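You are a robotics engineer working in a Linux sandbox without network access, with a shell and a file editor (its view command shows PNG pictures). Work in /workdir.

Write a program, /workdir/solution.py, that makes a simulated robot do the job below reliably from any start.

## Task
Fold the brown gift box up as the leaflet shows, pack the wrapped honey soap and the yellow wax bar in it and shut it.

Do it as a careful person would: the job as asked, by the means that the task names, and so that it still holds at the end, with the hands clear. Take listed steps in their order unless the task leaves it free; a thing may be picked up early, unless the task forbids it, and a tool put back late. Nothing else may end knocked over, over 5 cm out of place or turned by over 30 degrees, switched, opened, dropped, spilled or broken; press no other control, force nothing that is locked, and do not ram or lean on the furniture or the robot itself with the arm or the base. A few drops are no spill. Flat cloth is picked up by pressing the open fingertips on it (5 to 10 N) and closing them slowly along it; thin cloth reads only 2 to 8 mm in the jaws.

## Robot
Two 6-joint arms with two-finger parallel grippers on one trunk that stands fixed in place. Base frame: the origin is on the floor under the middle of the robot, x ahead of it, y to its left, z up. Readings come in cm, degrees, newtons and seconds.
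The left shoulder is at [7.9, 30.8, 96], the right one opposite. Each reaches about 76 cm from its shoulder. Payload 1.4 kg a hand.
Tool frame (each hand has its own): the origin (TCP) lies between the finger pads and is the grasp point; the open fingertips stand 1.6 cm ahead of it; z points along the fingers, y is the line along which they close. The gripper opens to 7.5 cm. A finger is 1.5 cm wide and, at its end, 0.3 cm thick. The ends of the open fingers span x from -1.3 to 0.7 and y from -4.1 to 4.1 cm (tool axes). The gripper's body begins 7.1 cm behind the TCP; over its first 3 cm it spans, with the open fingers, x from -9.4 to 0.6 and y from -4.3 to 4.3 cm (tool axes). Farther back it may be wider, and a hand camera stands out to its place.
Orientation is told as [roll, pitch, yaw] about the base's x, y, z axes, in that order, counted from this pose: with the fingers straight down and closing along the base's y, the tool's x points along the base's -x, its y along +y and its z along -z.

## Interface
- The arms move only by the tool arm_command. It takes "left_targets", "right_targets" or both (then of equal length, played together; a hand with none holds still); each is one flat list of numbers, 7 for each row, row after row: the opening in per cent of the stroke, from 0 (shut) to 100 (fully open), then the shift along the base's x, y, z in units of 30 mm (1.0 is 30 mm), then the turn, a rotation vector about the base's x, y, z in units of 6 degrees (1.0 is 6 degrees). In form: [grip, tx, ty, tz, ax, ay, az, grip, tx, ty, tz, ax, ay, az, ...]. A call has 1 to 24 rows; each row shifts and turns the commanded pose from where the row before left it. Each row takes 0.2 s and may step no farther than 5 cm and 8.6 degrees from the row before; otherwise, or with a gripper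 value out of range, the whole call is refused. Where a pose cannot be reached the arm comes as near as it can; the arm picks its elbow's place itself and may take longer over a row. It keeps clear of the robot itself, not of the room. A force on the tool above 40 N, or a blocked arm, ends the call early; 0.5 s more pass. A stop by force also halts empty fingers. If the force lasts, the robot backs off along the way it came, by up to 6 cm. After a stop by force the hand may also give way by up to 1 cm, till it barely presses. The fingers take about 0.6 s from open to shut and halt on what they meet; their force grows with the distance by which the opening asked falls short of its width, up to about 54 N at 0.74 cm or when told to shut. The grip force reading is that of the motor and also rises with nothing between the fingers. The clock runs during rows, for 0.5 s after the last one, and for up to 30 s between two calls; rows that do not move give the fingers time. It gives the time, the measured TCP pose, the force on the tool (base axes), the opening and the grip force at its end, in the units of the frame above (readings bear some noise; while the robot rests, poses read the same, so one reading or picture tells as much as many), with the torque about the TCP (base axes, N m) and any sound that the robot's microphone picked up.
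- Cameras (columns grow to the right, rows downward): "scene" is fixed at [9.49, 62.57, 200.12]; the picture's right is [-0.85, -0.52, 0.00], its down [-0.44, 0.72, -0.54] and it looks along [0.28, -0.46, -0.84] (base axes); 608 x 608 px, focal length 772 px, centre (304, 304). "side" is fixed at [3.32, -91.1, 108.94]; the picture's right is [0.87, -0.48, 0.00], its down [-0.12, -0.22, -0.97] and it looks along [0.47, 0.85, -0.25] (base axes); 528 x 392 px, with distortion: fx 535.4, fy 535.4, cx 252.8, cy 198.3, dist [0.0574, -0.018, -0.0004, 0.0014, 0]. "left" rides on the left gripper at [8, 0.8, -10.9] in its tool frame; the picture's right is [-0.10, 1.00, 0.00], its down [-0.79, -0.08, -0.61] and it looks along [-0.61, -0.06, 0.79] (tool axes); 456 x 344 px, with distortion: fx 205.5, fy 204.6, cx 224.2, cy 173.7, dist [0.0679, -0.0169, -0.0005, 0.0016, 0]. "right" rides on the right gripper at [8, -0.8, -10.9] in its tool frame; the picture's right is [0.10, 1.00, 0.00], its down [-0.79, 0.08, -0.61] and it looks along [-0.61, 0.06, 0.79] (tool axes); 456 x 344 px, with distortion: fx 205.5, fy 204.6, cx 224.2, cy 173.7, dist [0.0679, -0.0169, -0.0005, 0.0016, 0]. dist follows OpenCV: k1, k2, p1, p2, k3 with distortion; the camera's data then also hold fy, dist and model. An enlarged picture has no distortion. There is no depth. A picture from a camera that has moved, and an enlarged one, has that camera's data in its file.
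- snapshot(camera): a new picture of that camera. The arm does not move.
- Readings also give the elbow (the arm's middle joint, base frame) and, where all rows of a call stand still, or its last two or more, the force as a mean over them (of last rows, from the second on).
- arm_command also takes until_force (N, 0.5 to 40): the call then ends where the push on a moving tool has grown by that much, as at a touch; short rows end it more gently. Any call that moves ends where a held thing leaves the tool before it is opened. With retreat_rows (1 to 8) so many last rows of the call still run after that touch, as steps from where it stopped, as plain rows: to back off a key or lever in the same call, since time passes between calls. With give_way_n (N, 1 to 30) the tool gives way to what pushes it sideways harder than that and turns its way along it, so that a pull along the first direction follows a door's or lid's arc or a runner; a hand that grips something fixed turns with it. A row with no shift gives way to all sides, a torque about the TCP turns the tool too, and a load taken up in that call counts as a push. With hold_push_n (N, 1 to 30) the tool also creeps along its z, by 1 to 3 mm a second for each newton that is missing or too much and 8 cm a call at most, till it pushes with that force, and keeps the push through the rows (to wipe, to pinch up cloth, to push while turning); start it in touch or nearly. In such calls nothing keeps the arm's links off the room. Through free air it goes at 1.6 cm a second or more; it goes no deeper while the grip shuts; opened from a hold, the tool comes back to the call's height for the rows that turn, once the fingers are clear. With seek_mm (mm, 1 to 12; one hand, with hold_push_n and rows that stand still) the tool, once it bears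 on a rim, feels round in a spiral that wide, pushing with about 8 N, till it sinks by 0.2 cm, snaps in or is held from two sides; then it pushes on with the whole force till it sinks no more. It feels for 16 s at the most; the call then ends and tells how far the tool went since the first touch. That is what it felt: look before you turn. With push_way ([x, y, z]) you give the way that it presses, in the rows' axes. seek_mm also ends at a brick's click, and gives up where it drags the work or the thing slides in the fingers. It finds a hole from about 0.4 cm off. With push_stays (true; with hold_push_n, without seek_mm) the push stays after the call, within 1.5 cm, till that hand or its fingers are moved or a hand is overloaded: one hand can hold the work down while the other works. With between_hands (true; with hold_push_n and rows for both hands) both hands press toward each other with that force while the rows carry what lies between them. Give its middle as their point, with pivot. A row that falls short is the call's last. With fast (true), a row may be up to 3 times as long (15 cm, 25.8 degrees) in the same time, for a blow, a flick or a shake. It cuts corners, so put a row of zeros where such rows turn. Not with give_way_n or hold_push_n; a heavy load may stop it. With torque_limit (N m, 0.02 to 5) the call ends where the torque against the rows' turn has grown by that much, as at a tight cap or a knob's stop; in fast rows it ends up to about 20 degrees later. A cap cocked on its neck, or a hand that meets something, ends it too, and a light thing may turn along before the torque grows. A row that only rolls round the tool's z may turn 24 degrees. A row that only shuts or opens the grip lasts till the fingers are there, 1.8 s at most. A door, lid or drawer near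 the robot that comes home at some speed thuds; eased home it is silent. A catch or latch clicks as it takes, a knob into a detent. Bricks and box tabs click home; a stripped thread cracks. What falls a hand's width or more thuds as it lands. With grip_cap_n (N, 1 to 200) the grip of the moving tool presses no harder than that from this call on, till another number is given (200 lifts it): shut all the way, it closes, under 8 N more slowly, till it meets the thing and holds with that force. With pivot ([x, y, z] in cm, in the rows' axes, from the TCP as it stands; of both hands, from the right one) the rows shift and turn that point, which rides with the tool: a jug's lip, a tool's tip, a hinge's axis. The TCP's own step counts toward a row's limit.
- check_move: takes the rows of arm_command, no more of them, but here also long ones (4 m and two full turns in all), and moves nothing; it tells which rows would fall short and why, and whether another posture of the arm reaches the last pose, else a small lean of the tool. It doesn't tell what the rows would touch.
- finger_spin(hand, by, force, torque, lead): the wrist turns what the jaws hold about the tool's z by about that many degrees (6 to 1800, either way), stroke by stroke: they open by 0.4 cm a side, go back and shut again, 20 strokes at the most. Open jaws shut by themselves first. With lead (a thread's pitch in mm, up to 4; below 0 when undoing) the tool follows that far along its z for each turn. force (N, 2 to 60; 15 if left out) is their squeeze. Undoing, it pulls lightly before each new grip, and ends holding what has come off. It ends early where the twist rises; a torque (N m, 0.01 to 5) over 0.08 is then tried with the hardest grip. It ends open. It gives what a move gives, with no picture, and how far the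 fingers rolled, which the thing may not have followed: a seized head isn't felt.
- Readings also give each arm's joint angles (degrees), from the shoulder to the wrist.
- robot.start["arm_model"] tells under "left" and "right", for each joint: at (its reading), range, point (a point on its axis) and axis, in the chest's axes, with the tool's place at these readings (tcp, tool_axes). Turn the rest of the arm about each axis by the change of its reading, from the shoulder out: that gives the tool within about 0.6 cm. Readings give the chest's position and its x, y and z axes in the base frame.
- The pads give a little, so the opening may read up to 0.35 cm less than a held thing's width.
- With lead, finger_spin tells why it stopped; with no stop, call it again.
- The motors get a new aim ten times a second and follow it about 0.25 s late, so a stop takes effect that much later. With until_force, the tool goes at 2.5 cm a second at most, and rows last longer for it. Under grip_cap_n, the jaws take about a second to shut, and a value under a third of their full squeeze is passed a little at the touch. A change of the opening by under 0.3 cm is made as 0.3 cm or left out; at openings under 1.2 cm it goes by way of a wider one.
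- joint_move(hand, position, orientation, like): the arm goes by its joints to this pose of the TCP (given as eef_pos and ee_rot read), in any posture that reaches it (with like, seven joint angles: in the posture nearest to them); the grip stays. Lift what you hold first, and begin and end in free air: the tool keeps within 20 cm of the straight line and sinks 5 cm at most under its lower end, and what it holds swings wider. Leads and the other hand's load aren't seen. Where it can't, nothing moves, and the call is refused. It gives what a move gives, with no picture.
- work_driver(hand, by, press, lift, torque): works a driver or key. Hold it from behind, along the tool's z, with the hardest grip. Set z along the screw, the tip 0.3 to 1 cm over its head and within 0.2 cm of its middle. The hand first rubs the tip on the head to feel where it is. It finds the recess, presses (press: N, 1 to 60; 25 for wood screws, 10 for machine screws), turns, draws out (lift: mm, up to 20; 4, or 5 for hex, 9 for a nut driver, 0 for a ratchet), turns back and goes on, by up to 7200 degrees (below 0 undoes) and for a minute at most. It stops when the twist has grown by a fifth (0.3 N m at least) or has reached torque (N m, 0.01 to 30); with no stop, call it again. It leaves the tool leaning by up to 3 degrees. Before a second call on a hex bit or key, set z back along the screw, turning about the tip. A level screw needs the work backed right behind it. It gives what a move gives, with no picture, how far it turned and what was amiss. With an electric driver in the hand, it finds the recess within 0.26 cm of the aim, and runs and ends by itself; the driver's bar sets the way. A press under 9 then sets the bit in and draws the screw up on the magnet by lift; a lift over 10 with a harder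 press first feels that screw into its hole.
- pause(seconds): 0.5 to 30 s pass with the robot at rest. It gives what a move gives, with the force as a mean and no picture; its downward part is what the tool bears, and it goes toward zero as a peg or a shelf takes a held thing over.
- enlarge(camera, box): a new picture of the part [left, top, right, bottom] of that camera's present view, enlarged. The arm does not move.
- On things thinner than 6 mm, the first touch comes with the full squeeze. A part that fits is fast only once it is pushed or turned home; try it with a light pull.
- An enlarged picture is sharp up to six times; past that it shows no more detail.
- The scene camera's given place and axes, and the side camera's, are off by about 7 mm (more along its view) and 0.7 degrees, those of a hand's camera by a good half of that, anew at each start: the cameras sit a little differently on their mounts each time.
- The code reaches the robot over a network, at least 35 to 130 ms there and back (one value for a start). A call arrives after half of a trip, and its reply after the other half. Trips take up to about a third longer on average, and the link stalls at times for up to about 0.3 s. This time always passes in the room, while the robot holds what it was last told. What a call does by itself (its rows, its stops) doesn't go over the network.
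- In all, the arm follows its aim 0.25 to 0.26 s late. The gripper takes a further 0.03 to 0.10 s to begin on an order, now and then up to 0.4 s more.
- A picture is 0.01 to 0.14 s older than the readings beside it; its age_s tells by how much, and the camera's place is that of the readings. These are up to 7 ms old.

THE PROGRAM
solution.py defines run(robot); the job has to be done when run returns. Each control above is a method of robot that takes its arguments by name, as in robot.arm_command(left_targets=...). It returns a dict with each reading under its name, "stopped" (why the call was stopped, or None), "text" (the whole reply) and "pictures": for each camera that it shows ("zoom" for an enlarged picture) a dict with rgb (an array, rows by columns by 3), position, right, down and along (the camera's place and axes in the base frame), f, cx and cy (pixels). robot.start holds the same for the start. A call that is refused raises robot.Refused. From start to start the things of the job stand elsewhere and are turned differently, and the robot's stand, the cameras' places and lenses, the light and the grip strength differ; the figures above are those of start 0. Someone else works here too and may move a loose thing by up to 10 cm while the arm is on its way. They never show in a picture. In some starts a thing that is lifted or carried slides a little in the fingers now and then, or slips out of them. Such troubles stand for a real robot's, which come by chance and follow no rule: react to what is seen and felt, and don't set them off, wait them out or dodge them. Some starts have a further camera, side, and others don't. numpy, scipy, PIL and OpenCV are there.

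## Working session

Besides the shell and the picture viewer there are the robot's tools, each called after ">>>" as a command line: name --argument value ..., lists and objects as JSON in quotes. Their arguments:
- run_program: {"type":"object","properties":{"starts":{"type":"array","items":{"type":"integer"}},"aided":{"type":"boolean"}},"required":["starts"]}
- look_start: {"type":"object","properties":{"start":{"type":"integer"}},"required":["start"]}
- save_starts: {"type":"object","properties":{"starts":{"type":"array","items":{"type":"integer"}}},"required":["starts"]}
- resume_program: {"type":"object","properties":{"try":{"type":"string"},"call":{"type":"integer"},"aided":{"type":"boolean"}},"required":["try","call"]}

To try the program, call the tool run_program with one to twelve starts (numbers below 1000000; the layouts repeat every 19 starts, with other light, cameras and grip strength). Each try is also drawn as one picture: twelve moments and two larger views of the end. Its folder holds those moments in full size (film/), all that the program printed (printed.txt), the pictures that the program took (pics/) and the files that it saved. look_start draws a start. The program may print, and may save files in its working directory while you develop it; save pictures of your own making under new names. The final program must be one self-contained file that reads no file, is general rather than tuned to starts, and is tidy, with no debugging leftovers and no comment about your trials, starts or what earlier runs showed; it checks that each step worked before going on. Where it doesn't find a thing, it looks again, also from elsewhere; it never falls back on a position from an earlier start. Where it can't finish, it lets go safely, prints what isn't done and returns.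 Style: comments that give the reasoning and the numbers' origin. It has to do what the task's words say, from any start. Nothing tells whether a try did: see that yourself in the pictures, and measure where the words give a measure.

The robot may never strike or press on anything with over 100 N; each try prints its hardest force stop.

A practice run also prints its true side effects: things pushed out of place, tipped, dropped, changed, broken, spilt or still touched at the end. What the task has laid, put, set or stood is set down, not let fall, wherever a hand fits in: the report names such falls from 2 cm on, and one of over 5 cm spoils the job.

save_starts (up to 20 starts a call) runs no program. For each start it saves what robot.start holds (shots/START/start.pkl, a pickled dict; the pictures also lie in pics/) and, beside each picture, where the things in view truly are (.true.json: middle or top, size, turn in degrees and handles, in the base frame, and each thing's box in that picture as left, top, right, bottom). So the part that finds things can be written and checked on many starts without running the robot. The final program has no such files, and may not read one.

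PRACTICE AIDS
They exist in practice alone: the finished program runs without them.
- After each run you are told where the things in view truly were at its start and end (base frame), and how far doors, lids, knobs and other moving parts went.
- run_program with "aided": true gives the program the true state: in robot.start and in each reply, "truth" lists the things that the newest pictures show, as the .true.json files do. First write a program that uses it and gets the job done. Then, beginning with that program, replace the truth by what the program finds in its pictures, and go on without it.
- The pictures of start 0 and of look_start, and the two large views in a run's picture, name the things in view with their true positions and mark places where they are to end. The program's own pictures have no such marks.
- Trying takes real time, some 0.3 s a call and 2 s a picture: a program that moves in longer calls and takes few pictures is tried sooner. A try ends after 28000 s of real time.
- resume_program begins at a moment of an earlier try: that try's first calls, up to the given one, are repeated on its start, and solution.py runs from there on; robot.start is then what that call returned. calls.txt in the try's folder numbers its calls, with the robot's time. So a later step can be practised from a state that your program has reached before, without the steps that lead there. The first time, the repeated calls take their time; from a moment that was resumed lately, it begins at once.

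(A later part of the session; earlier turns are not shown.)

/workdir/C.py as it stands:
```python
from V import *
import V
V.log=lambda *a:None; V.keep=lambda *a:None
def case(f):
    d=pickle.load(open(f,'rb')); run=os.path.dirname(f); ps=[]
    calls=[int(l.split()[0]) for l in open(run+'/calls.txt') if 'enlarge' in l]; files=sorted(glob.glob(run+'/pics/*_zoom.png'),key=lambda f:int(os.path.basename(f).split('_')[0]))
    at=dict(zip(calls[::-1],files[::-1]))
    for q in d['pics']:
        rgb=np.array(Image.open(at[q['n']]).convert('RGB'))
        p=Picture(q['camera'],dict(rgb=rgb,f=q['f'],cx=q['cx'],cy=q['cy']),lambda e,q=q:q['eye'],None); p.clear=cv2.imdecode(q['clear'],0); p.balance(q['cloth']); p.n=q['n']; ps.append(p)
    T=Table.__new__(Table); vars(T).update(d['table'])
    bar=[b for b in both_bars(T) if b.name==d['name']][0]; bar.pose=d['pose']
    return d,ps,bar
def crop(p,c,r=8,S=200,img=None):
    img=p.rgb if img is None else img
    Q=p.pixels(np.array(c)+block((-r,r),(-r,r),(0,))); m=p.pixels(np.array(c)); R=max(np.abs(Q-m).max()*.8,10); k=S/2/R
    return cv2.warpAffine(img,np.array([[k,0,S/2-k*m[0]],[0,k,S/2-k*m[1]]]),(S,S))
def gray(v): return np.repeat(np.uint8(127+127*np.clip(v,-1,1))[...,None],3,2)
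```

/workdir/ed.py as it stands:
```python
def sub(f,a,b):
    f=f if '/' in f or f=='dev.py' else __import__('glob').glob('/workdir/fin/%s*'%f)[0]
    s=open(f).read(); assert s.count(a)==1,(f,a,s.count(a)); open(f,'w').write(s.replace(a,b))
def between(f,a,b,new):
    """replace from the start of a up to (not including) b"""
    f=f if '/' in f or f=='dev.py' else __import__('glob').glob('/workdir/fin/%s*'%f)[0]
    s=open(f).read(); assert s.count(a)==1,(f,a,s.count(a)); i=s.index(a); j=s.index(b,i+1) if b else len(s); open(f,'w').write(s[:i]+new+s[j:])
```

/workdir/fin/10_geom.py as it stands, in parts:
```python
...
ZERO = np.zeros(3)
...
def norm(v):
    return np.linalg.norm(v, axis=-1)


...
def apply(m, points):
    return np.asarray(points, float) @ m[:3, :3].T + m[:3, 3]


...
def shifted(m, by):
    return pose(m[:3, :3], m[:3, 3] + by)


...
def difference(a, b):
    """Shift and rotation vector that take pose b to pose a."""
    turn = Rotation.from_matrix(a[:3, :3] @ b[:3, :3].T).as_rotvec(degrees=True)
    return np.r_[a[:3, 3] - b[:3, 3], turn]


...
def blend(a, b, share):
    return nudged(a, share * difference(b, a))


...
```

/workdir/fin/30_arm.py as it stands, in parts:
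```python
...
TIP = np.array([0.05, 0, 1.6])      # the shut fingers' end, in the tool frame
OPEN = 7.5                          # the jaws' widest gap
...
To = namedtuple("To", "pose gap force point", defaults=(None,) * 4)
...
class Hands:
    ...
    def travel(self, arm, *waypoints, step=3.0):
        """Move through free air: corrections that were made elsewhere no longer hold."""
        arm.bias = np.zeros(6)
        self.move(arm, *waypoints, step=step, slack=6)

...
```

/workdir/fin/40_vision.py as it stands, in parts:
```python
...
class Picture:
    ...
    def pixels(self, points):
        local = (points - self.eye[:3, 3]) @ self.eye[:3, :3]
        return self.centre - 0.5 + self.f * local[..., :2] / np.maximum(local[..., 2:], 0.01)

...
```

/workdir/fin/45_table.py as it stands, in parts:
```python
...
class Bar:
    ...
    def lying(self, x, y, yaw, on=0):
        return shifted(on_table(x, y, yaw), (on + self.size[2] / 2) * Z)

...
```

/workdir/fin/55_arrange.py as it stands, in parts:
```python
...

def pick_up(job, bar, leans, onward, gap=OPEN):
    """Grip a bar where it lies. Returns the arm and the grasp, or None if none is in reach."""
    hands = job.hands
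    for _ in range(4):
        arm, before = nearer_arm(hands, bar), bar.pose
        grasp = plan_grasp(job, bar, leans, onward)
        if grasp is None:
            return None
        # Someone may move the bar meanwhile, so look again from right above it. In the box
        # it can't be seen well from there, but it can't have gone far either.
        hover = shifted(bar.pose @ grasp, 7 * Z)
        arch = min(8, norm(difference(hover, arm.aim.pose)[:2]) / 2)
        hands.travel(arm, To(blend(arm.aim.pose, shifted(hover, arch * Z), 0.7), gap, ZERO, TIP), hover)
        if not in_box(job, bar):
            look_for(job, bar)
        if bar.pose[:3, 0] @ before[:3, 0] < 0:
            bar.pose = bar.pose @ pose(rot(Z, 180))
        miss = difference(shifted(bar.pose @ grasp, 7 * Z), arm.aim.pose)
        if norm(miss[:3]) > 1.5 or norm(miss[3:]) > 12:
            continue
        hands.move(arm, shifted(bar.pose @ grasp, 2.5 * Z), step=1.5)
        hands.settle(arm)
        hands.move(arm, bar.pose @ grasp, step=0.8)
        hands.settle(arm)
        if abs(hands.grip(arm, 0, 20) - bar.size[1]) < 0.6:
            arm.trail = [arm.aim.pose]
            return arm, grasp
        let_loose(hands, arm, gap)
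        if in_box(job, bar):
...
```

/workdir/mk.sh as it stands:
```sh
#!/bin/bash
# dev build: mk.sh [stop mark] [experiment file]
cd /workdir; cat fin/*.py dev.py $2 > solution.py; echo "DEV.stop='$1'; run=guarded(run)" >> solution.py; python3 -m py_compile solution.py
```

View /workdir/pics/sheet.png

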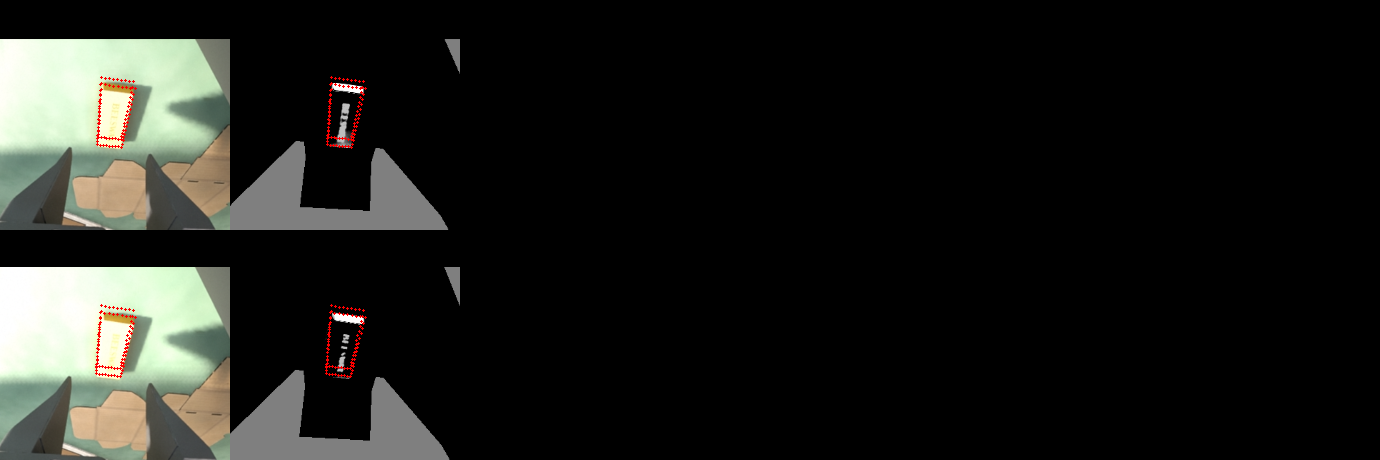

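```bash
cd /workdir && sed -n 1,75p fin/40_vision.py; python3 -c "
from C import *
for f in ('040','048'):
    d,ps,bar=case('runs/095_start322/find%s.pkl'%f); p=ps[0]; M=bar.lying(*d['t'][:2]+(.4,0),d['t'][3])
    for v in (-4,-2.6,-1.2,-.6,1.2,2.6,4):
        q=p.pixels(apply(M,[(u,v,.85) for u in (-3,0,3)])).astype(int); print(v,[tuple(p.rgb[b,a].tolist()) for a,b in q])
"
```

```text
# ======================================================================================
# Seeing. The card is found by laying its model's outline onto the edges in pictures.
# ======================================================================================

# Colour is taken as (log R/G, log R/B), which hardly changes with the light's strength.
# Against the green cloth the card reads (0.34, 0.44), the pale wall and the leaflet about
# (0.2, 0.2), the soap's wrapper (0.3, 0.6) and the wax (0.5, 1.3).
CARD_TINT = np.array([0.34, 0.44])

Outline = namedtuple("Outline", "panel point out free")


class Picture:
    """An undistorted picture, where it was taken from, and what its pixels look like."""

    def __init__(self, camera, data, locate, errors):
        self.camera, self.f, self.centre = camera, data["f"], np.array([data["cx"], data["cy"]])
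        self.locate, self.eye, self.slope = locate, locate(errors), None
        self.rgb, self.truth, self.n = data["rgb"], data.get("truth"), DEV.n  #DEV
        # A little blur and a floor of 6 grey levels keep the grain out of dark parts.
        logs = np.log(cv2.GaussianBlur(data["rgb"].astype(np.float32), (0, 0), 0.7) + 6)
        self.tint = logs[..., :1] - logs[..., 1:]
        self.light, self.glare = logs[..., 1], logs[..., 0] > np.log(248)
        # In glare the wax and the soap's wrapper both fade to cream: log G/B is 0.26 or more
        # for these, and less than 0.2 for white paper.
        self.cream = np.where(self.glare, ramp(logs[..., 1] - logs[..., 2], 0.23, 0.04), -1)
        self.clear = np.ones(self.light.shape, np.uint8)    # 0 where the robot is in the way

    def cloth_tint(self):
        """The cloth's colour. Cloth and card fill most of the table before the robot, so look
        for two common colours that differ as these two do."""
        spots = block(np.arange(24, 60), np.arange(-40, 40), (TABLE,))
        spots = spots[(self.sample(self.clear, spots) > 0.99) & (self.sample(self.light, spots) > 4)]
        tints = np.stack([self.sample(self.tint[..., i], spots) for i in (0, 1)], axis=1)

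        def near(red):
            return tints[np.abs(tints[:, 0] - red) < 0.06]

        red = max(np.arange(-0.6, 0.2, 0.02),
                  key=lambda r: len(near(r)) ** 0.5 + 0.8 * len(near(r + CARD_TINT[0])) ** 0.5)
        return np.median(np.r_[near(red), near(red + CARD_TINT[0]) - CARD_TINT], axis=0)

    def balance(self, cloth):
        """Take out the camera's colour cast; card is then > 0, anything else < 0."""
        self.tint = self.tint - cloth.astype(np.float32)
        # Where red is at the top of its range, it is truly higher. Cloth is never that bright.
        self.tint += (self.glare * np.maximum(0.3 - self.tint[..., 0], 0))[..., None]
        self.card = ramp(self.tint, (0.17, 0.3), 0.1).min(axis=2)

    def pixels(self, points):
        local = (points - self.eye[:3, 3]) @ self.eye[:3, :3]
        return self.centre - 0.5 + self.f * local[..., :2] / np.maximum(local[..., 2:], 0.01)

    def sample(self, image, points):
        """The image's values where it shows these points; 0 outside the picture."""
        pixels = self.pixels(points)
        return map_coordinates(image, [pixels[..., 1], pixels[..., 0]], order=1, output=float)

    def hide(self, points):
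        """Mark a convex part of the robot as in the way."""
        points = points[(points - self.eye[:3, 3]) @ self.eye[:3, 2] > 1]
        if len(points) > 2:
            cv2.fillConvexPoly(self.clear, cv2.convexHull(self.pixels(points).astype(np.int32)), 0)

    def outline(self, frames, whole=False):
        """The card's visible contour: free (nothing of it behind) or in front of itself."""
        eye, rotations = self.eye[:3, 3], frames[RIM_PANEL, :3, :3]
        point = np.einsum("nij,nj->ni", rotations, RIM_POINT) + frames[RIM_PANEL, :3, 3]
        outward, face = np.einsum("nij,nj->ni", rotations, RIM_OUT), rotations[:, :, 2]
        along, ray = np.cross(face, outward), point - eye
        out = unit(np.cross(ray, along))
        out *= np.sign((out * outward).sum(axis=1))[:, None]
        # Of the cut edge's two sides, the one that lies farther out makes the contour.
        point = point + face * CARD / 2 * np.sign((out * face).sum(axis=1))[:, None]
        keep = (whole | (self.sample(self.clear, point) > 0.99)) & (norm(np.cross(unit(ray), along)) > 0.3)
-4 [(241, 254, 232), (231, 255, 221), (229, 253, 218)]
-2.6 [(242, 255, 222), (229, 248, 205), (224, 244, 201)]
-1.2 [(255, 255, 225), (255, 255, 220), (255, 255, 220)]
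-0.6 [(254, 254, 224), (254, 253, 218), (255, 255, 213)]
1.2 [(255, 254, 223), (255, 255, 217), (255, 254, 204)]
2.6 [(112, 125, 105), (106, 115, 96), (109, 123, 100)]
4 [(213, 241, 202), (205, 236, 195), (180, 208, 172)]
-4 [(255, 255, 250), (248, 255, 237), (245, 255, 234)]
-2.6 [(255, 255, 236), (246, 255, 221), (241, 255, 217)]
-1.2 [(255, 255, 241), (255, 255, 236), (255, 255, 231)]
-0.6 [(254, 254, 239), (255, 255, 236), (255, 255, 227)]
1.2 [(254, 255, 238), (255, 255, 232), (254, 253, 218)]
2.6 [(119, 133, 112), (116, 127, 105), (125, 140, 114)]
4 [(232, 255, 220), (220, 253, 211), (191, 222, 182)]
```

```bash
cd /workdir && cat > p.py <<'E'
from ed import *
sub('55','''def pick_up(job, bar, leans, onward, gap=OPEN):''','''def hover_over(hands, arm, tool, gap):
    """Go to 7 cm over a pose, in an arch."""
    hover = shifted(tool, 7 * Z)
    arch = min(8, norm(difference(hover, arm.aim.pose)[:2]) / 2)
    hands.travel(arm, To(blend(arm.aim.pose, shifted(hover, arch * Z), 0.7), gap, ZERO, TIP), hover)


def pick_up(job, bar, leans, onward, gap=OPEN):''')
sub('55','''        hover = shifted(bar.pose @ grasp, 7 * Z)
        arch = min(8, norm(difference(hover, arm.aim.pose)[:2]) / 2)
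        hands.travel(arm, To(blend(arm.aim.pose, shifted(hover, arch * Z), 0.7), gap, ZERO, TIP), hover)
        if not in_box''','''        hover_over(hands, arm, bar.pose @ grasp, gap)
        if not in_box''')
sub('55','''        miss = difference(shifted(bar.pose @ grasp, 7 * Z), arm.aim.pose)
        if norm(miss[:3]) > 1.5 or norm(miss[3:]) > 12:
            continue
''','''        moved = difference(bar.pose, before)
        if norm(moved[:3]) > 1.5 or norm(moved[3:]) > 12:
            continue
        hover_over(hands, arm, bar.pose @ grasp, gap)       # glare may have made it look from elsewhere
''')
E
python3 p.py && ./mk.sh && rm -rf runs/0[0-7]* && du -sh runs
```

```text
3.9G	runs
```

>>> run_program --starts '[322,314,318,320,321,324,326,327]' --aided true

```text
start 322: the program ran to its end; ended at 1122 s after 668 calls; force stops 0; side effects: none; picture: runs/096_start322/film.png
truly, at the start (base frame, cm): brown gift box middle [31.5, 3.9, 74.1], turned -142.0 degrees; wrapped honey soap middle [26.1, 34.9, 75.0], turned -174.0 degrees; brown gift box inside top [31.7, 3.6, 74.3], turned -142.0 degrees; yellow wax bar middle [26.7, -25.9, 74.8], turned 35.0 degrees; brown gift box left front ear middle [35.4, 17.5, 74.1], turned to -0.0 degrees (shut 90.0, open 0.0); brown gift box left outer wall middle [41.4, 11.5, 74.1], turned to -0.0 degrees (shut 90.0, open 0.0); brown gift box left wall top middle [44.1, 13.6, 74.1], turned to 0.0 degrees (shut 90.0, open 0.0); brown gift box front wall middle [26.3, 10.6, 74.1], turned to 0.0 degrees (shut 90.0, open 0.0); brown gift box left inner wall middle [46.9, 15.7, 74.1], turned to 0.0 degrees (shut 90.0, open 0.0); brown gift box right back ear middle [27.6, -9.7, 74.1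], turned to 0.0 degrees (shut 90.0, open 0.0); brown gift box right outer wall middle [21.6, -3.7, 74.1], turned to -0.0 degrees (shut 90.0, open 0.0); brown gift box right wall top middle [18.8, -5.9, 74.1], turned to 0.0 degrees (shut 90.0, open 0.0); brown gift box left back ear middle [45.6, 4.2, 74.1], turned to 0.0 degrees (shut 90.0, open 0.0); brown gift box right inner wall middle [16.1, -8.0, 74.1], turned to 0.0 degrees (shut 90.0, open 0.0); brown gift box right lid wing middle [33.5, -16.0, 74.1], turned to 0.0 degrees (shut 90.0, open 0.0); brown gift box back wall middle [36.7, -2.9, 74.1], turned to -0.0 degrees (shut 90.0, open 0.0)
truly, at the end (base frame, cm): brown gift box middle [36.7, -0.1, 74.1], turned -90.0 degrees; wrapped honey soap middle [37.4, 2.6, 75.3], turned 179.0 degrees; brown gift box inside top [37.1, 0.0, 74.3], turned -90.0 degrees; yellow wax bar middle [37.6, -3.6, 75.1], turned 0.0 degrees; brown gift box left wall top middle [36.7, 9.0, 80.5], turned to 82.9 degrees (shut 90.0, open 0.0); brown gift box right wall top middle [36.8, -9.1, 80.5], turned to 82.8 degrees (shut 90.0, open 0.0); brown gift box left outer wall middle [36.7, 9.3, 77.3], turned to 89.6 degrees (shut 90.0, open 0.0); brown gift box left front ear middle [33.6, 9.0, 77.2], turned to 89.5 degrees (shut 90.0, open 0.0); brown gift box left inner wall middle [36.7, 8.6, 77.4], turned to 96.4 degrees (shut 90.0, open 0.0); brown gift box right outer wall middle [36.8, -9.4, 77.3], turned to 89.6 degrees (shut 90.0, open 0.0); brown gift box left back ear middle [39.7, 9.0, 77.1], turned to 89.5 degrees (shut 90.0, open 0.0); brown gift box right front ear middle [33.7, -9.1, 77.2], turned to 89.5 degrees (shut 90.0, open 0.0); brown gift box left lid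 wing middle [36.8, 7.8, 77.9], turned to 99.3 degrees (shut 90.0, open 0.0); brown gift box right inner wall middle [36.8, -8.7, 77.4], turned to 96.5 degrees (shut 90.0, open 0.0); brown gift box right back ear middle [39.7, -9.1, 77.1], turned to 89.5 degrees (shut 90.0, open 0.0); brown gift box right lid wing middle [36.9, -7.8, 77.9], turned to 101.2 degrees (shut 90.0, open 0.0)
truly, parts that move: brown gift box left front ear turns from 90 (shut) to 0 (open) degrees: -0 at the start, -4.8 to 148 on the way, 89.5 at the end; brown gift box left outer wall turns from 90 (shut) to 0 (open) degrees: -0 at the start, -0 to 90.4 on the way, 89.6 at the end; brown gift box left wall top turns from 90 (shut) to 0 (open) degrees: 0 at the start, -0.1 to 99.3 on the way, 82.9 at the end; brown gift box front wall turns from 90 (shut) to 0 (open) degrees: 0 at the start, 0 to 137.2 on the way, 89.3 at the end; brown gift box left inner wall turns from 90 (shut) to 0 (open) degrees: 0 at the start, 0 to 105.3 on the way, 96.4 at the end; brown gift box right back ear turns from 90 (shut) to 0 (open) degrees: 0 at the start, -22.8 to 139.7 on the way, 89.5 at the end; brown gift box right outer wall turns from 90 (shut) to 0 (open) degrees: -0 at the start, -0.1 to 90.4 on the way, 89.6 at the end; brown gift box right wall top turns from 90 (shut) to 0 (open) degrees: 0 at the start, 0 to 98.8 on the way, 82.8 at the end
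The box is folded, packed and shut.

start 314: the program ran to its end; ended at 1168 s after 681 calls; force stops 0; side effects: none; picture: runs/096_start314/film.png
truly, at the start (base frame, cm): brown gift box middle [39.4, -8.2, 74.1], turned -35.0 degrees; wrapped honey soap middle [35.3, 37.8, 75.0], turned 149.0 degrees; brown gift box inside top [39.6, -7.8, 74.3], turned -35.0 degrees; yellow wax bar middle [39.8, -30.2, 74.8], turned 74.0 degrees; brown gift box front wall middle [34.5, -15.1, 74.1], turned to 0.0 degrees (shut 90.0, open 0.0); brown gift box right front ear middle [43.9, -21.6, 74.1], turned to -0.0 degrees (shut 90.0, open 0.0); brown gift box right outer wall middle [49.7, -15.3, 74.1], turned to -0.0 degrees (shut 90.0, open 0.0); brown gift box right wall top middle [52.5, -17.3, 74.1], turned to 0.0 degrees (shut 90.0, open 0.0); brown gift box left front ear middle [25.3, -8.5, 74.1], turned to -0.0 degrees (shut 90.0, open 0.0); brown gift box left inner wall middle [23.5, 3.0, 74.1], turned to 0.0 degrees (shut 90.0, open 0.0); brown gift box left wall top middle [26.3, 1.0, 74.1], turned to 0.0 degrees (shut 90.0, open 0.0); brown gift box right inner wall middle [55.3, -19.3, 74.1], turned to 0.0 degrees (shut 90.0, open 0.0); brown gift box left back ear middle [34.9, 5.3, 74.1], turned to 0.0 degrees (shut 90.0, open 0.0); brown gift box left outer wall middle [29.2, -1.0, 74.1], turned to -0.0 degrees (shut 90.0, open 0.0); brown gift box back wall middle [44.3, -1.1, 74.1], turned to -0.0 degrees (shut 90.0, open 0.0); brown gift box right back ear middle [53.6, -7.8, 74.1], turned to 0.0 degrees (shut 90.0, open 0.0)
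truly, at the end (base frame, cm): brown gift box middle [37.8, 1.0, 74.1], turned -88.0 degrees; wrapped honey soap middle [38.7, 3.7, 75.3], turned -179.0 degrees; brown gift box inside top [38.2, 1.0, 74.3], turned -88.0 degrees; yellow wax bar middle [38.4, -2.4, 75.1], turned 1.0 degrees; brown gift box left wall top middle [37.5, 10.0, 80.5], turned to 80.9 degrees (shut 90.0, open 0.0); brown gift box right wall top middle [38.0, -8.0, 80.5], turned to 85.3 degrees (shut 90.0, open 0.0); brown gift box left outer wall middle [37.5, 10.4, 77.3], turned to 89.6 degrees (shut 90.0, open 0.0); brown gift box left front ear middle [34.4, 9.9, 77.2], turned to 89.5 degrees (shut 90.0, open 0.0); brown gift box left inner wall middle [37.5, 9.7, 77.5], turned to 98.3 degrees (shut 90.0, open 0.0); brown gift box left back ear middle [40.4, 10.1, 77.1], turned to 89.5 degrees (shut 90.0, open 0.0); brown gift box right outer wall middle [38.1, -8.3, 77.3], turned to 89.6 degrees (shut 90.0, open 0.0); brown gift box left lid wing middle [37.7, 8.8, 77.9], turned to 99.8 degrees (shut 90.0, open 0.0); brown gift box right front ear middle [35.0, -8.1, 77.2], turned to 89.5 degrees (shut 90.0, open 0.0); brown gift box right inner wall middle [38.0, -7.6, 77.4], turned to 94.1 degrees (shut 90.0, open 0.0); brown gift box right back ear middle [41.0, -7.9, 77.1], turned to 89.5 degrees (shut 90.0, open 0.0); brown gift box right lid wing middle [38.1, -6.7, 78.0], turned to 102.7 degrees (shut 90.0, open 0.0)
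truly, parts that move: brown gift box front wall turns from 90 (shut) to 0 (open) degrees: 0 at the start, 0 to 139.9 on the way, 89.3 at the end; brown gift box right front ear turns from 90 (shut) to 0 (open) degrees: -0 at the start, -10.3 to 149.5 on the way, 89.5 at the end; brown gift box right outer wall turns from 90 (shut) to 0 (open) degrees: -0 at the start, -0 to 90.4 on the way, 89.6 at the end; brown gift box right wall top turns from 90 (shut) to 0 (open) degrees: 0 at the start, 0 to 99 on the way, 85.3 at the end; brown gift box left front ear turns from 90 (shut) to 0 (open) degrees: -0 at the start, -10.3 to 147.3 on the way, 89.5 at the end; brown gift box left inner wall turns from 90 (shut) to 0 (open) degrees: 0 at the start, 0 to 105.5 on the way, 98.3 at the end; brown gift box left wall top turns from 90 (shut) to 0 (open) degrees: 0 at the start, 0 to 99.2 on the way, 80.9 at the end; brown gift box right inner wall turns from 90 (shut) to 0 (open) degrees: 0 at the start, 0 to 110.8 on the way, 94.1 at the end
The box is folded, packed and shut.

start 318: the program ran to its end; ended at 1156 s after 688 calls; force stops 0; side effects: none; picture: runs/096_start318/film.png
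truly, at the start (base frame, cm): brown gift box middle [45.1, 11.7, 74.1], turned 143.0 degrees; wrapped honey soap middle [39.2, 34.0, 75.0], turned -14.0 degrees; brown gift box inside top [44.9, 11.4, 74.3], turned 143.0 degrees; yellow wax bar middle [34.3, -22.4, 74.8], turned 87.0 degrees; brown gift box right wall top middle [32.4, 21.4, 74.1], turned to 0.0 degrees (shut 90.0, open 0.0); brown gift box tuck flap middle [30.0, -8.2, 74.1], turned to -0.0 degrees (shut 90.0, open 0.0); brown gift box right outer wall middle [35.2, 19.3, 74.1], turned to -0.0 degrees (shut 90.0, open 0.0); brown gift box right inner wall middle [29.7, 23.5, 74.1], turned to 0.0 degrees (shut 90.0, open 0.0); brown gift box lid middle [34.9, -1.8, 74.1], turned to -0.0 degrees (shut 90.0, open 0.0); brown gift box right front ear middle [41.2, 25.3, 74.1], turned to -0.0 degrees (shut 90.0, open 0.0); brown gift box right back ear middle [31.0, 11.9, 74.1], turned to 0.0 degrees (shut 90.0, open 0.0); brown gift box right lid wing middle [26.5, 4.6, 74.1], turned to 0.0 degrees (shut 90.0, open 0.0); brown gift box left lid wing middle [43.2, -8.2, 74.1], turned to 0.0 degrees (shut 90.0, open 0.0); brown gift box back wall middle [39.9, 4.9, 74.1], turned to -0.0 degrees (shut 90.0, open 0.0); brown gift box front wall middle [50.3, 18.5, 74.1], turned to 0.0 degrees (shut 90.0, open 0.0); brown gift box left back ear middle [49.1, -1.9, 74.1], turned to 0.0 degrees (shut 90.0, open 0.0)
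truly, at the end (base frame, cm): brown gift box middle [38.1, 0.7, 74.1], turned -90.0 degrees; wrapped honey soap middle [38.6, 3.3, 75.3], turned 1.0 degrees; brown gift box inside top [38.5, 0.7, 74.3], turned -90.0 degrees; yellow wax bar middle [39.0, -2.8, 75.1], turned 0.0 degrees; brown gift box left wall top middle [38.0, 9.7, 80.5], turned to 83.3 degrees (shut 90.0, open 0.0); brown gift box right wall top middle [38.1, -8.3, 80.5], turned to 80.7 degrees (shut 90.0, open 0.0); brown gift box left outer wall middle [38.0, 10.0, 77.3], turned to 89.6 degrees (shut 90.0, open 0.0); brown gift box left front ear middle [35.0, 9.7, 77.2], turned to 89.5 degrees (shut 90.0, open 0.0); brown gift box left inner wall middle [38.0, 9.3, 77.4], turned to 96.0 degrees (shut 90.0, open 0.0); brown gift box left back ear middle [41.0, 9.7, 77.1], turned to 89.5 degrees (shut 90.0, open 0.0); brown gift box right outer wall middle [38.1, -8.7, 77.3], turned to 89.6 degrees (shut 90.0, open 0.0); brown gift box right front ear middle [35.0, -8.3, 77.2], turned to 89.5 degrees (shut 90.0, open 0.0); brown gift box left lid wing middle [38.2, 8.4, 78.0], turned to 102.1 degrees (shut 90.0, open 0.0); brown gift box right inner wall middle [38.1, -8.0, 77.5], turned to 98.6 degrees (shut 90.0, open 0.0); brown gift box right back ear middle [41.0, -8.3, 77.1], turned to 89.5 degrees (shut 90.0, open 0.0); brown gift box right lid wing middle [38.2, -7.0, 78.0], turned to 102.8 degrees (shut 90.0, open 0.0)
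truly, parts that move: brown gift box right wall top turns from 90 (shut) to 0 (open) degrees: 0 at the start, 0 to 99.1 on the way, 80.7 at the end; brown gift box tuck flap turns from 90 (shut) to 0 (open) degrees: -0 at the start, -0 to 115.2 on the way, 88.2 at the end; brown gift box right outer wall turns from 90 (shut) to 0 (open) degrees: -0 at the start, -0 to 90.4 on the way, 89.6 at the end; brown gift box right inner wall turns from 90 (shut) to 0 (open) degrees: 0 at the start, 0 to 111.4 on the way, 98.6 at the end; brown gift box lid turns from 90 (shut) to 0 (open) degrees: -0 at the start, -4.9 to 91.4 on the way, 91.4 at the end; brown gift box right front ear turns from 90 (shut) to 0 (open) degrees: -0 at the start, -5.4 to 147 on the way, 89.5 at the end; brown gift box right back ear turns from 90 (shut) to 0 (open) degrees: 0 at the start, -24.8 to 141.7 on the way, 89.5 at the end; brown gift box right lid wing turns from 90 (shut) to 0 (open) degrees: 0 at the start, 0 to 171.6 on the way, 102.8 at the end
The box is folded, packed and shut.

start 320: the program ran to its end; ended at 1425 s after 795 calls; force stops 1, the hardest at 40 N; side effects: none; picture: runs/096_start320/film.png
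truly, at the start (base frame, cm): brown gift box middle [42.6, -4.9, 74.1], turned -51.0 degrees; wrapped honey soap middle [24.4, 34.5, 75.0], turned -150.0 degrees; brown gift box inside top [42.9, -4.6, 74.3], turned -51.0 degrees; yellow wax bar middle [35.3, -30.1, 74.8], turned 12.0 degrees; brown gift box right front ear middle [43.2, -19.0, 74.1], turned to -0.0 degrees (shut 90.0, open 0.0); brown gift box front wall middle [36.0, -10.2, 74.1], turned to 0.0 degrees (shut 90.0, open 0.0); brown gift box left inner wall middle [30.4, 10.2, 74.1], turned to 0.0 degrees (shut 90.0, open 0.0); brown gift box right outer wall middle [50.4, -14.6, 74.1], turned to -0.0 degrees (shut 90.0, open 0.0); brown gift box left wall top middle [32.6, 7.6, 74.1], turned to 0.0 degrees (shut 90.0, open 0.0); brown gift box right wall top middle [52.6, -17.3, 74.1], turned to 0.0 degrees (shut 90.0, open 0.0); brown gift box left outer wall middle [34.8, 4.9, 74.1], turned to -0.0 degrees (shut 90.0, open 0.0); brown gift box left front ear middle [28.9, -1.3, 74.1], turned to -0.0 degrees (shut 90.0, open 0.0); brown gift box left back ear middle [42.0, 9.2, 74.1], turned to 0.0 degrees (shut 90.0, open 0.0); brown gift box right inner wall middle [54.8, -20.0, 74.1], turned to 0.0 degrees (shut 90.0, open 0.0); brown gift box left lid wing middle [49.2, 13.9, 74.1], turned to 0.0 degrees (shut 90.0, open 0.0); brown gift box right back ear middle [56.3, -8.5, 74.1], turned to 0.0 degrees (shut 90.0, open 0.0)
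truly, at the end (base frame, cm): brown gift box middle [38.4, 1.4, 74.1], turned -89.0 degrees; wrapped honey soap middle [39.2, 4.1, 75.3], turned -178.0 degrees; brown gift box inside top [38.8, 1.4, 74.3], turned -89.0 degrees; yellow wax bar middle [38.5, -2.0, 75.1], turned 2.0 degrees; brown gift box left wall top middle [38.1, 10.4, 80.5], turned to 83.5 degrees (shut 90.0, open 0.0); brown gift box left outer wall middle [38.1, 10.8, 77.3], turned to 89.6 degrees (shut 90.0, open 0.0); brown gift box left front ear middle [35.1, 10.3, 77.2], turned to 89.5 degrees (shut 90.0, open 0.0); brown gift box left inner wall middle [38.1, 10.0, 77.4], turned to 95.8 degrees (shut 90.0, open 0.0); brown gift box right wall top middle [38.6, -7.6, 80.5], turned to 83.8 degrees (shut 90.0, open 0.0); brown gift box left back ear middle [41.1, 10.5, 77.1], turned to 89.5 degrees (shut 90.0, open 0.0); brown gift box left lid wing middle [38.3, 9.1, 78.0], turned to 102.2 degrees (shut 90.0, open 0.0); brown gift box right outer wall middle [38.6, -7.9, 77.3], turned to 89.6 degrees (shut 90.0, open 0.0); brown gift box right front ear middle [35.5, -7.7, 77.2], turned to 89.5 degrees (shut 90.0, open 0.0); brown gift box right inner wall middle [38.6, -7.2, 77.4], turned to 95.5 degrees (shut 90.0, open 0.0); brown gift box right back ear middle [41.5, -7.5, 77.1], turned to 89.5 degrees (shut 90.0, open 0.0); brown gift box right lid wing middle [38.7, -6.3, 78.0], turned to 102.1 degrees (shut 90.0, open 0.0)
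truly, parts that move: brown gift box right front ear turns from 90 (shut) to 0 (open) degrees: -0 at the start, -9.4 to 147.3 on the way, 89.5 at the end; brown gift box front wall turns from 90 (shut) to 0 (open) degrees: 0 at the start, 0 to 139.5 on the way, 89.2 at the end; brown gift box left inner wall turns from 90 (shut) to 0 (open) degrees: 0 at the start, 0 to 107.4 on the way, 95.8 at the end; brown gift box right outer wall turns from 90 (shut) to 0 (open) degrees: -0 at the start, -0 to 90.4 on the way, 89.6 at the end; brown gift box left wall top turns from 90 (shut) to 0 (open) degrees: 0 at the start, -0.1 to 99.3 on the way, 83.5 at the end; brown gift box right wall top turns from 90 (shut) to 0 (open) degrees: 0 at the start, 0 to 99 on the way, 83.8 at the end; brown gift box left outer wall turns from 90 (shut) to 0 (open) degrees: -0 at the start, -0 to 90.4 on the way, 89.6 at the end; brown gift box left front ear turns from 90 (shut) to 0 (open) degrees: -0 at the start, -9.4 to 146.4 on the way, 89.5 at the end
Trying to fold the back wall: the finger did not get under the lid.
Trying to lock the left side: the move was stopped: stopped in row 1 (right hand): the force on the tool passed its limit at 40 N (the readings are from after the stop); the commanded pose is now the measured one.
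The box is folded, packed and shut.

start 321: the program ran to its end; ended at 1120 s after 643 calls; force stops 0; side effects: none; picture: runs/096_start321/film.png
truly, at the start (base frame, cm): brown gift box middle [42.2, -5.4, 74.1], turned -156.0 degrees; wrapped honey soap middle [45.5, 31.0, 75.0], turned 53.0 degrees; brown gift box inside top [42.4, -5.7, 74.3], turned -156.0 degrees; yellow wax bar middle [37.3, -38.2, 74.8], turned -165.0 degrees; brown gift box right lid wing middle [39.6, -25.2, 74.1], turned to 0.0 degrees (shut 90.0, open 0.0); brown gift box right back ear middle [35.3, -17.7, 74.1], turned to 0.0 degrees (shut 90.0, open 0.0); brown gift box front wall middle [38.7, 2.4, 74.1], turned to 0.0 degrees (shut 90.0, open 0.0); brown gift box right front ear middle [28.4, -2.4, 74.1], turned to -0.0 degrees (shut 90.0, open 0.0); brown gift box lid middle [49.2, -20.8, 74.1], turned to -0.0 degrees (shut 90.0, open 0.0); brown gift box back wall middle [45.8, -13.2, 74.1], turned to -0.0 degrees (shut 90.0, open 0.0); brown gift box right outer wall middle [30.8, -10.5, 74.1], turned to -0.0 degrees (shut 90.0, open 0.0); brown gift box tuck flap middle [52.5, -28.1, 74.1], turned to -0.0 degrees (shut 90.0, open 0.0); brown gift box right wall top middle [27.7, -12.0, 74.1], turned to -0.0 degrees (shut 90.0, open 0.0); brown gift box left front ear middle [49.1, 7.0, 74.1], turned to -0.0 degrees (shut 90.0, open 0.0); brown gift box right inner wall middle [24.5, -13.4, 74.1], turned to -0.0 degrees (shut 90.0, open 0.0); brown gift box left outer wall middle [53.6, -0.2, 74.1], turned to -0.0 degrees (shut 90.0, open 0.0)
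truly, at the end (base frame, cm): brown gift box middle [37.7, 0.4, 74.1], turned -91.0 degrees; wrapped honey soap middle [38.6, 2.9, 75.3], turned -1.0 degrees; brown gift box inside top [38.1, 0.4, 74.3], turned -91.0 degrees; yellow wax bar middle [38.4, -3.1, 75.1], turned 178.0 degrees; brown gift box left wall top middle [37.8, 9.4, 80.5], turned to 81.3 degrees (shut 90.0, open 0.0); brown gift box right wall top middle [37.6, -8.6, 80.5], turned to 82.2 degrees (shut 90.0, open 0.0); brown gift box left outer wall middle [37.8, 9.8, 77.3], turned to 89.6 degrees (shut 90.0, open 0.0); brown gift box left front ear middle [34.8, 9.4, 77.2], turned to 89.5 degrees (shut 90.0, open 0.0); brown gift box left inner wall middle [37.8, 9.0, 77.5], turned to 98.0 degrees (shut 90.0, open 0.0); brown gift box right outer wall middle [37.6, -9.0, 77.3], turned to 89.6 degrees (shut 90.0, open 0.0); brown gift box left back ear middle [40.8, 9.4, 77.1], turned to 89.5 degrees (shut 90.0, open 0.0); brown gift box right front ear middle [34.5, -8.6, 77.2], turned to 89.5 degrees (shut 90.0, open 0.0); brown gift box left lid wing middle [37.9, 8.1, 78.0], turned to 103.0 degrees (shut 90.0, open 0.0); brown gift box right inner wall middle [37.6, -8.2, 77.4], turned to 97.1 degrees (shut 90.0, open 0.0); brown gift box right back ear middle [40.5, -8.6, 77.1], turned to 89.5 degrees (shut 90.0, open 0.0); brown gift box right lid wing middle [37.7, -7.3, 78.0], turned to 102.9 degrees (shut 90.0, open 0.0)
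truly, parts that move: brown gift box right lid wing turns from 90 (shut) to 0 (open) degrees: 0 at the start, 0 to 172 on the way, 102.9 at the end; brown gift box right back ear turns from 90 (shut) to 0 (open) degrees: 0 at the start, -21.5 to 142.7 on the way, 89.5 at the end; brown gift box front wall turns from 90 (shut) to 0 (open) degrees: 0 at the start, 0 to 139.4 on the way, 89.3 at the end; brown gift box right front ear turns from 90 (shut) to 0 (open) degrees: -0 at the start, -9.2 to 149.1 on the way, 89.5 at the end; brown gift box lid turns from 90 (shut) to 0 (open) degrees: -0 at the start, -9.3 to 91.5 on the way, 91.5 at the end; brown gift box back wall turns from 90 (shut) to 0 (open) degrees: -0 at the start, -0.1 to 144.1 on the way, 91.1 at the end; brown gift box right outer wall turns from 90 (shut) to 0 (open) degrees: -0 at the start, -0.6 to 90.4 on the way, 89.6 at the end; brown gift box tuck flap turns from 90 (shut) to 0 (open) degrees: -0 at the start, -0 to 115.2 on the way, 88.1 at the end
The box is folded, packed and shut.

start 324: the program ran to its end; ended at 1153 s after 678 calls; force stops 0; side effects: none; picture: runs/096_start324/film.png
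truly, at the start (base frame, cm): brown gift box middle [35.6, -8.9, 74.1], turned -98.0 degrees; wrapped honey soap middle [48.4, 18.2, 75.0], turned 131.0 degrees; brown gift box inside top [36.0, -9.0, 74.3], turned -98.0 degrees; yellow wax bar middle [48.1, -35.0, 74.8], turned -161.0 degrees; brown gift box right inner wall middle [33.0, -28.2, 74.1], turned to 0.0 degrees (shut 90.0, open 0.0); brown gift box right wall top middle [33.4, -24.8, 74.1], turned to 0.0 degrees (shut 90.0, open 0.0); brown gift box left inner wall middle [38.2, 10.3, 74.1], turned to 0.0 degrees (shut 90.0, open 0.0); brown gift box right outer wall middle [33.9, -21.3, 74.1], turned to -0.0 degrees (shut 90.0, open 0.0); brown gift box right front ear middle [25.7, -19.1, 74.1], turned to -0.0 degrees (shut 90.0, open 0.0); brown gift box right back ear middle [42.4, -21.3, 74.1], turned to 0.0 degrees (shut 90.0, open 0.0); brown gift box left wall top middle [37.7, 6.9, 74.1], turned to 0.0 degrees (shut 90.0, open 0.0)
truly, at the end (base frame, cm): brown gift box middle [36.6, 0.3, 74.1], turned -90.0 degrees; wrapped honey soap middle [37.5, 3.0, 75.3], turned 179.0 degrees; brown gift box inside top [37.0, 0.3, 74.3], turned -90.0 degrees; yellow wax bar middle [37.4, -3.1, 75.1], turned 180.0 degrees; brown gift box left wall top middle [36.6, 9.3, 80.5], turned to 82.4 degrees (shut 90.0, open 0.0); brown gift box right wall top middle [36.5, -8.7, 80.5], turned to 81.4 degrees (shut 90.0, open 0.0); brown gift box left outer wall middle [36.6, 9.7, 77.3], turned to 89.6 degrees (shut 90.0, open 0.0); brown gift box left front ear middle [33.5, 9.3, 77.2], turned to 89.5 degrees (shut 90.0, open 0.0); brown gift box left inner wall middle [36.6, 9.0, 77.4], turned to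 96.9 degrees (shut 90.0, open 0.0); brown gift box left back ear middle [39.6, 9.3, 77.1], turned to 89.5 degrees (shut 90.0, open 0.0); brown gift box right outer wall middle [36.5, -9.0, 77.3], turned to 89.6 degrees (shut 90.0, open 0.0); brown gift box left lid wing middle [36.7, 8.0, 78.0], turned to 102.6 degrees (shut 90.0, open 0.0); brown gift box right front ear middle [33.5, -8.7, 77.2], turned to 89.5 degrees (shut 90.0, open 0.0); brown gift box right inner wall middle [36.5, -8.3, 77.5], turned to 97.8 degrees (shut 90.0, open 0.0); brown gift box right back ear middle [39.5, -8.7, 77.1], turned to 89.5 degrees (shut 90.0, open 0.0); brown gift box right lid wing middle [36.6, -7.4, 78.0], turned to 102.0 degrees (shut 90.0, open 0.0)
truly, parts that move: brown gift box right inner wall turns from 90 (shut) to 0 (open) degrees: 0 at the start, 0 to 111.4 on the way, 97.8 at the end; brown gift box right wall top turns from 90 (shut) to 0 (open) degrees: 0 at the start, -0.1 to 99 on the way, 81.4 at the end; brown gift box left inner wall turns from 90 (shut) to 0 (open) degrees: 0 at the start, 0 to 108.3 on the way, 96.9 at the end; brown gift box right outer wall turns from 90 (shut) to 0 (open) degrees: -0 at the start, -0.1 to 90.4 on the way, 89.6 at the end; brown gift box right front ear turns from 90 (shut) to 0 (open) degrees: -0 at the start, -8.4 to 146.7 on the way, 89.5 at the end; brown gift box right back ear turns from 90 (shut) to 0 (open) degrees: 0 at the start, -24.6 to 141.6 on the way, 89.5 at the end; brown gift box left wall top turns from 90 (shut) to 0 (open) degrees: 0 at the start, -0.1 to 99.3 on the way, 82.4 at the end; brown gift box left outer wall turns from 90 (shut) to 0 (open) degrees: -0 at the start, -0 to 90.4 on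 the way, 89.6 at the end
The box is folded, packed and shut.

start 326: the program ran to its end; ended at 1198 s after 678 calls; force stops 0; side effects: none; picture: runs/096_start326/film.png
truly, at the start (base frame, cm): brown gift box middle [45.7, -14.7, 74.1], turned -32.0 degrees; wrapped honey soap middle [59.3, 33.1, 75.0], turned 125.0 degrees; brown gift box inside top [45.9, -14.3, 74.3], turned -32.0 degrees; yellow wax bar middle [59.4, -39.1, 74.8], turned 84.0 degrees; brown gift box right front ear middle [50.9, -27.8, 74.1], turned to -0.0 degrees (shut 90.0, open 0.0); brown gift box front wall middle [41.2, -21.9, 74.1], turned to 0.0 degrees (shut 90.0, open 0.0)
truly, at the end (base frame, cm): brown gift box middle [37.1, 0.7, 74.1], turned -90.0 degrees; wrapped honey soap middle [37.8, 3.5, 75.3], turned -179.0 degrees; brown gift box inside top [37.5, 0.7, 74.3], turned -90.0 degrees; yellow wax bar middle [37.8, -2.8, 75.1], turned -1.0 degrees; brown gift box left wall top middle [37.0, 9.7, 80.5], turned to 84.4 degrees (shut 90.0, open 0.0); brown gift box right wall top middle [37.1, -8.3, 80.5], turned to 82.8 degrees (shut 90.0, open 0.0); brown gift box left outer wall middle [37.0, 10.0, 77.3], turned to 89.6 degrees (shut 90.0, open 0.0); brown gift box left front ear middle [34.0, 9.7, 77.2], turned to 89.5 degrees (shut 90.0, open 0.0); brown gift box left inner wall middle [37.0, 9.3, 77.4], turned to 95.0 degrees (shut 90.0, open 0.0); brown gift box left back ear middle [40.0, 9.7, 77.1], turned to 89.5 degrees (shut 90.0, open 0.0); brown gift box left lid wing middle [37.2, 8.5, 77.9], turned to 99.8 degrees (shut 90.0, open 0.0); brown gift box right outer wall middle [37.1, -8.7, 77.3], turned to 89.6 degrees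 (shut 90.0, open 0.0); brown gift box right front ear middle [34.0, -8.3, 77.2], turned to 89.5 degrees (shut 90.0, open 0.0); brown gift box right inner wall middle [37.1, -8.0, 77.4], turned to 96.4 degrees (shut 90.0, open 0.0); brown gift box right back ear middle [40.0, -8.3, 77.1], turned to 89.5 degrees (shut 90.0, open 0.0); brown gift box right lid wing middle [37.2, -7.0, 78.0], turned to 102.3 degrees (shut 90.0, open 0.0)
truly, parts that move: brown gift box right front ear turns from 90 (shut) to 0 (open) degrees: -0 at the start, -7.3 to 148.8 on the way, 89.5 at the end; brown gift box front wall turns from 90 (shut) to 0 (open) degrees: 0 at the start, 0 to 138.4 on the way, 89.2 at the end; brown gift box left lid wing turns from 90 (shut) to 0 (open) degrees: 0 at the start, 0 to 166.5 on the way, 99.8 at the end; brown gift box left back ear turns from 90 (shut) to 0 (open) degrees: 0 at the start, -22.1 to 140.5 on the way, 89.5 at the end; brown gift box tuck flap turns from 90 (shut) to 0 (open) degrees: -0 at the start, -0 to 115.2 on the way, 88.2 at the end; brown gift box left front ear turns from 90 (shut) to 0 (open) degrees: -0 at the start, -7.3 to 148.8 on the way, 89.5 at the end; brown gift box right outer wall turns from 90 (shut) to 0 (open) degrees: -0 at the start, -0 to 90.5 on the way, 89.6 at the end; brown gift box right wall top turns from 90 (shut) to 0 (open) degrees: 0 at the start, -0.1 to 99.1 on the way, 82.8 at the end
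The box is folded, packed and shut.

start 327: the program ran to its end; ended at 1140 s after 680 calls; force stops 0; side effects: none; picture: runs/096_start327/film.png
truly, at the start (base frame, cm): brown gift box middle [31.4, -1.7, 74.1], turned -27.0 degrees; wrapped honey soap middle [25.0, 23.5, 75.0], turned 52.0 degrees; brown gift box inside top [31.6, -1.3, 74.3], turned -27.0 degrees; yellow wax bar middle [23.0, -34.6, 74.8], turned 115.0 degrees; brown gift box right front ear middle [37.8, -14.3, 74.1], turned to -0.0 degrees (shut 90.0, open 0.0); brown gift box left lid wing middle [29.6, 18.2, 74.1], turned to 0.0 degrees (shut 90.0, open 0.0); brown gift box left back ear middle [25.0, 10.9, 74.1], turned to 0.0 degrees (shut 90.0, open 0.0); brown gift box front wall middle [27.6, -9.3, 74.1], turned to 0.0 degrees (shut 90.0, open 0.0); brown gift box back wall middle [35.2, 6.0, 74.1], turned to -0.0 degrees (shut 90.0, open 0.0); brown gift box lid middle [39.0, 13.5, 74.1], turned to -0.0 degrees (shut 90.0, open 0.0); brown gift box right outer wall middle [42.6, -7.3, 74.1], turned to -0.0 degrees (shut 90.0, open 0.0); brown gift box right wall top middle [45.7, -8.8, 74.1], turned to 0.0 degrees (shut 90.0, open 0.0); brown gift box left outer wall middle [20.2, 3.9, 74.1], turned to -0.0 degrees (shut 90.0, open 0.0); brown gift box tuck flap middle [42.6, 20.7, 74.1], turned to -0.0 degrees (shut 90.0, open 0.0); brown gift box right inner wall middle [48.8, -10.3, 74.1], turned to 0.0 degrees (shut 90.0, open 0.0); brown gift box left wall top middle [17.1, 5.5, 74.1], turned to -0.0 degrees (shut 90.0, open 0.0)
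truly, at the end (base frame, cm): brown gift box middle [36.6, 0.4, 74.1], turned -90.0 degrees; wrapped honey soap middle [37.6, 2.9, 75.3], turned -1.0 degrees; brown gift box inside top [37.0, 0.4, 74.3], turned -90.0 degrees; yellow wax bar middle [37.4, -3.1, 75.1], turned -180.0 degrees; brown gift box left wall top middle [36.6, 9.4, 80.5], turned to 83.5 degrees (shut 90.0, open 0.0); brown gift box left outer wall middle [36.6, 9.8, 77.3], turned to 89.6 degrees (shut 90.0, open 0.0); brown gift box right wall top middle [36.5, -8.6, 80.5], turned to 83.3 degrees (shut 90.0, open 0.0); brown gift box left front ear middle [33.6, 9.4, 77.2], turned to 89.5 degrees (shut 90.0, open 0.0); brown gift box left inner wall middle [36.6, 9.0, 77.4], turned to 95.8 degrees (shut 90.0, open 0.0); brown gift box left back ear middle [39.6, 9.4, 77.1], turned to 89.5 degrees (shut 90.0, open 0.0); brown gift box left lid wing middle [36.7, 8.1, 78.0], turned to 102.0 degrees (shut 90.0, open 0.0); brown gift box right outer wall middle [36.5, -8.9, 77.3], turned to 89.6 degrees (shut 90.0, open 0.0); brown gift box right front ear middle [33.4, -8.6, 77.2], turned to 89.5 degrees (shut 90.0, open 0.0); brown gift box right inner wall middle [36.5, -8.2, 77.4], turned to 96.0 degrees (shut 90.0, open 0.0); brown gift box right back ear middle [39.5, -8.6, 77.1], turned to 89.5 degrees (shut 90.0, open 0.0); brown gift box right lid wing middle [36.6, -7.3, 78.0], turned to 102.1 degrees (shut 90.0, open 0.0)
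truly, parts that move: brown gift box right front ear turns from 90 (shut) to 0 (open) degrees: -0 at the start, -9 to 148.2 on the way, 89.5 at the end; brown gift box left lid wing turns from 90 (shut) to 0 (open) degrees: 0 at the start, 0 to 170.1 on the way, 102 at the end; brown gift box left back ear turns from 90 (shut) to 0 (open) degrees: 0 at the start, -19.1 to 141.3 on the way, 89.5 at the end; brown gift box front wall turns from 90 (shut) to 0 (open) degrees: 0 at the start, 0 to 139.3 on the way, 89.2 at the end; brown gift box back wall turns from 90 (shut) to 0 (open) degrees: -0 at the start, -0.1 to 143.3 on the way, 91.2 at the end; brown gift box lid turns from 90 (shut) to 0 (open) degrees: -0 at the start, -4.8 to 91.4 on the way, 91.4 at the end; brown gift box right outer wall turns from 90 (shut) to 0 (open) degrees: -0 at the start, -0 to 90.4 on the way, 89.6 at the end; brown gift box right wall top turns from 90 (shut) to 0 (open) degrees: 0 at the start, -0.1 to 98.1 on the way, 83.3 at the end
The box is folded, packed and shut.
```

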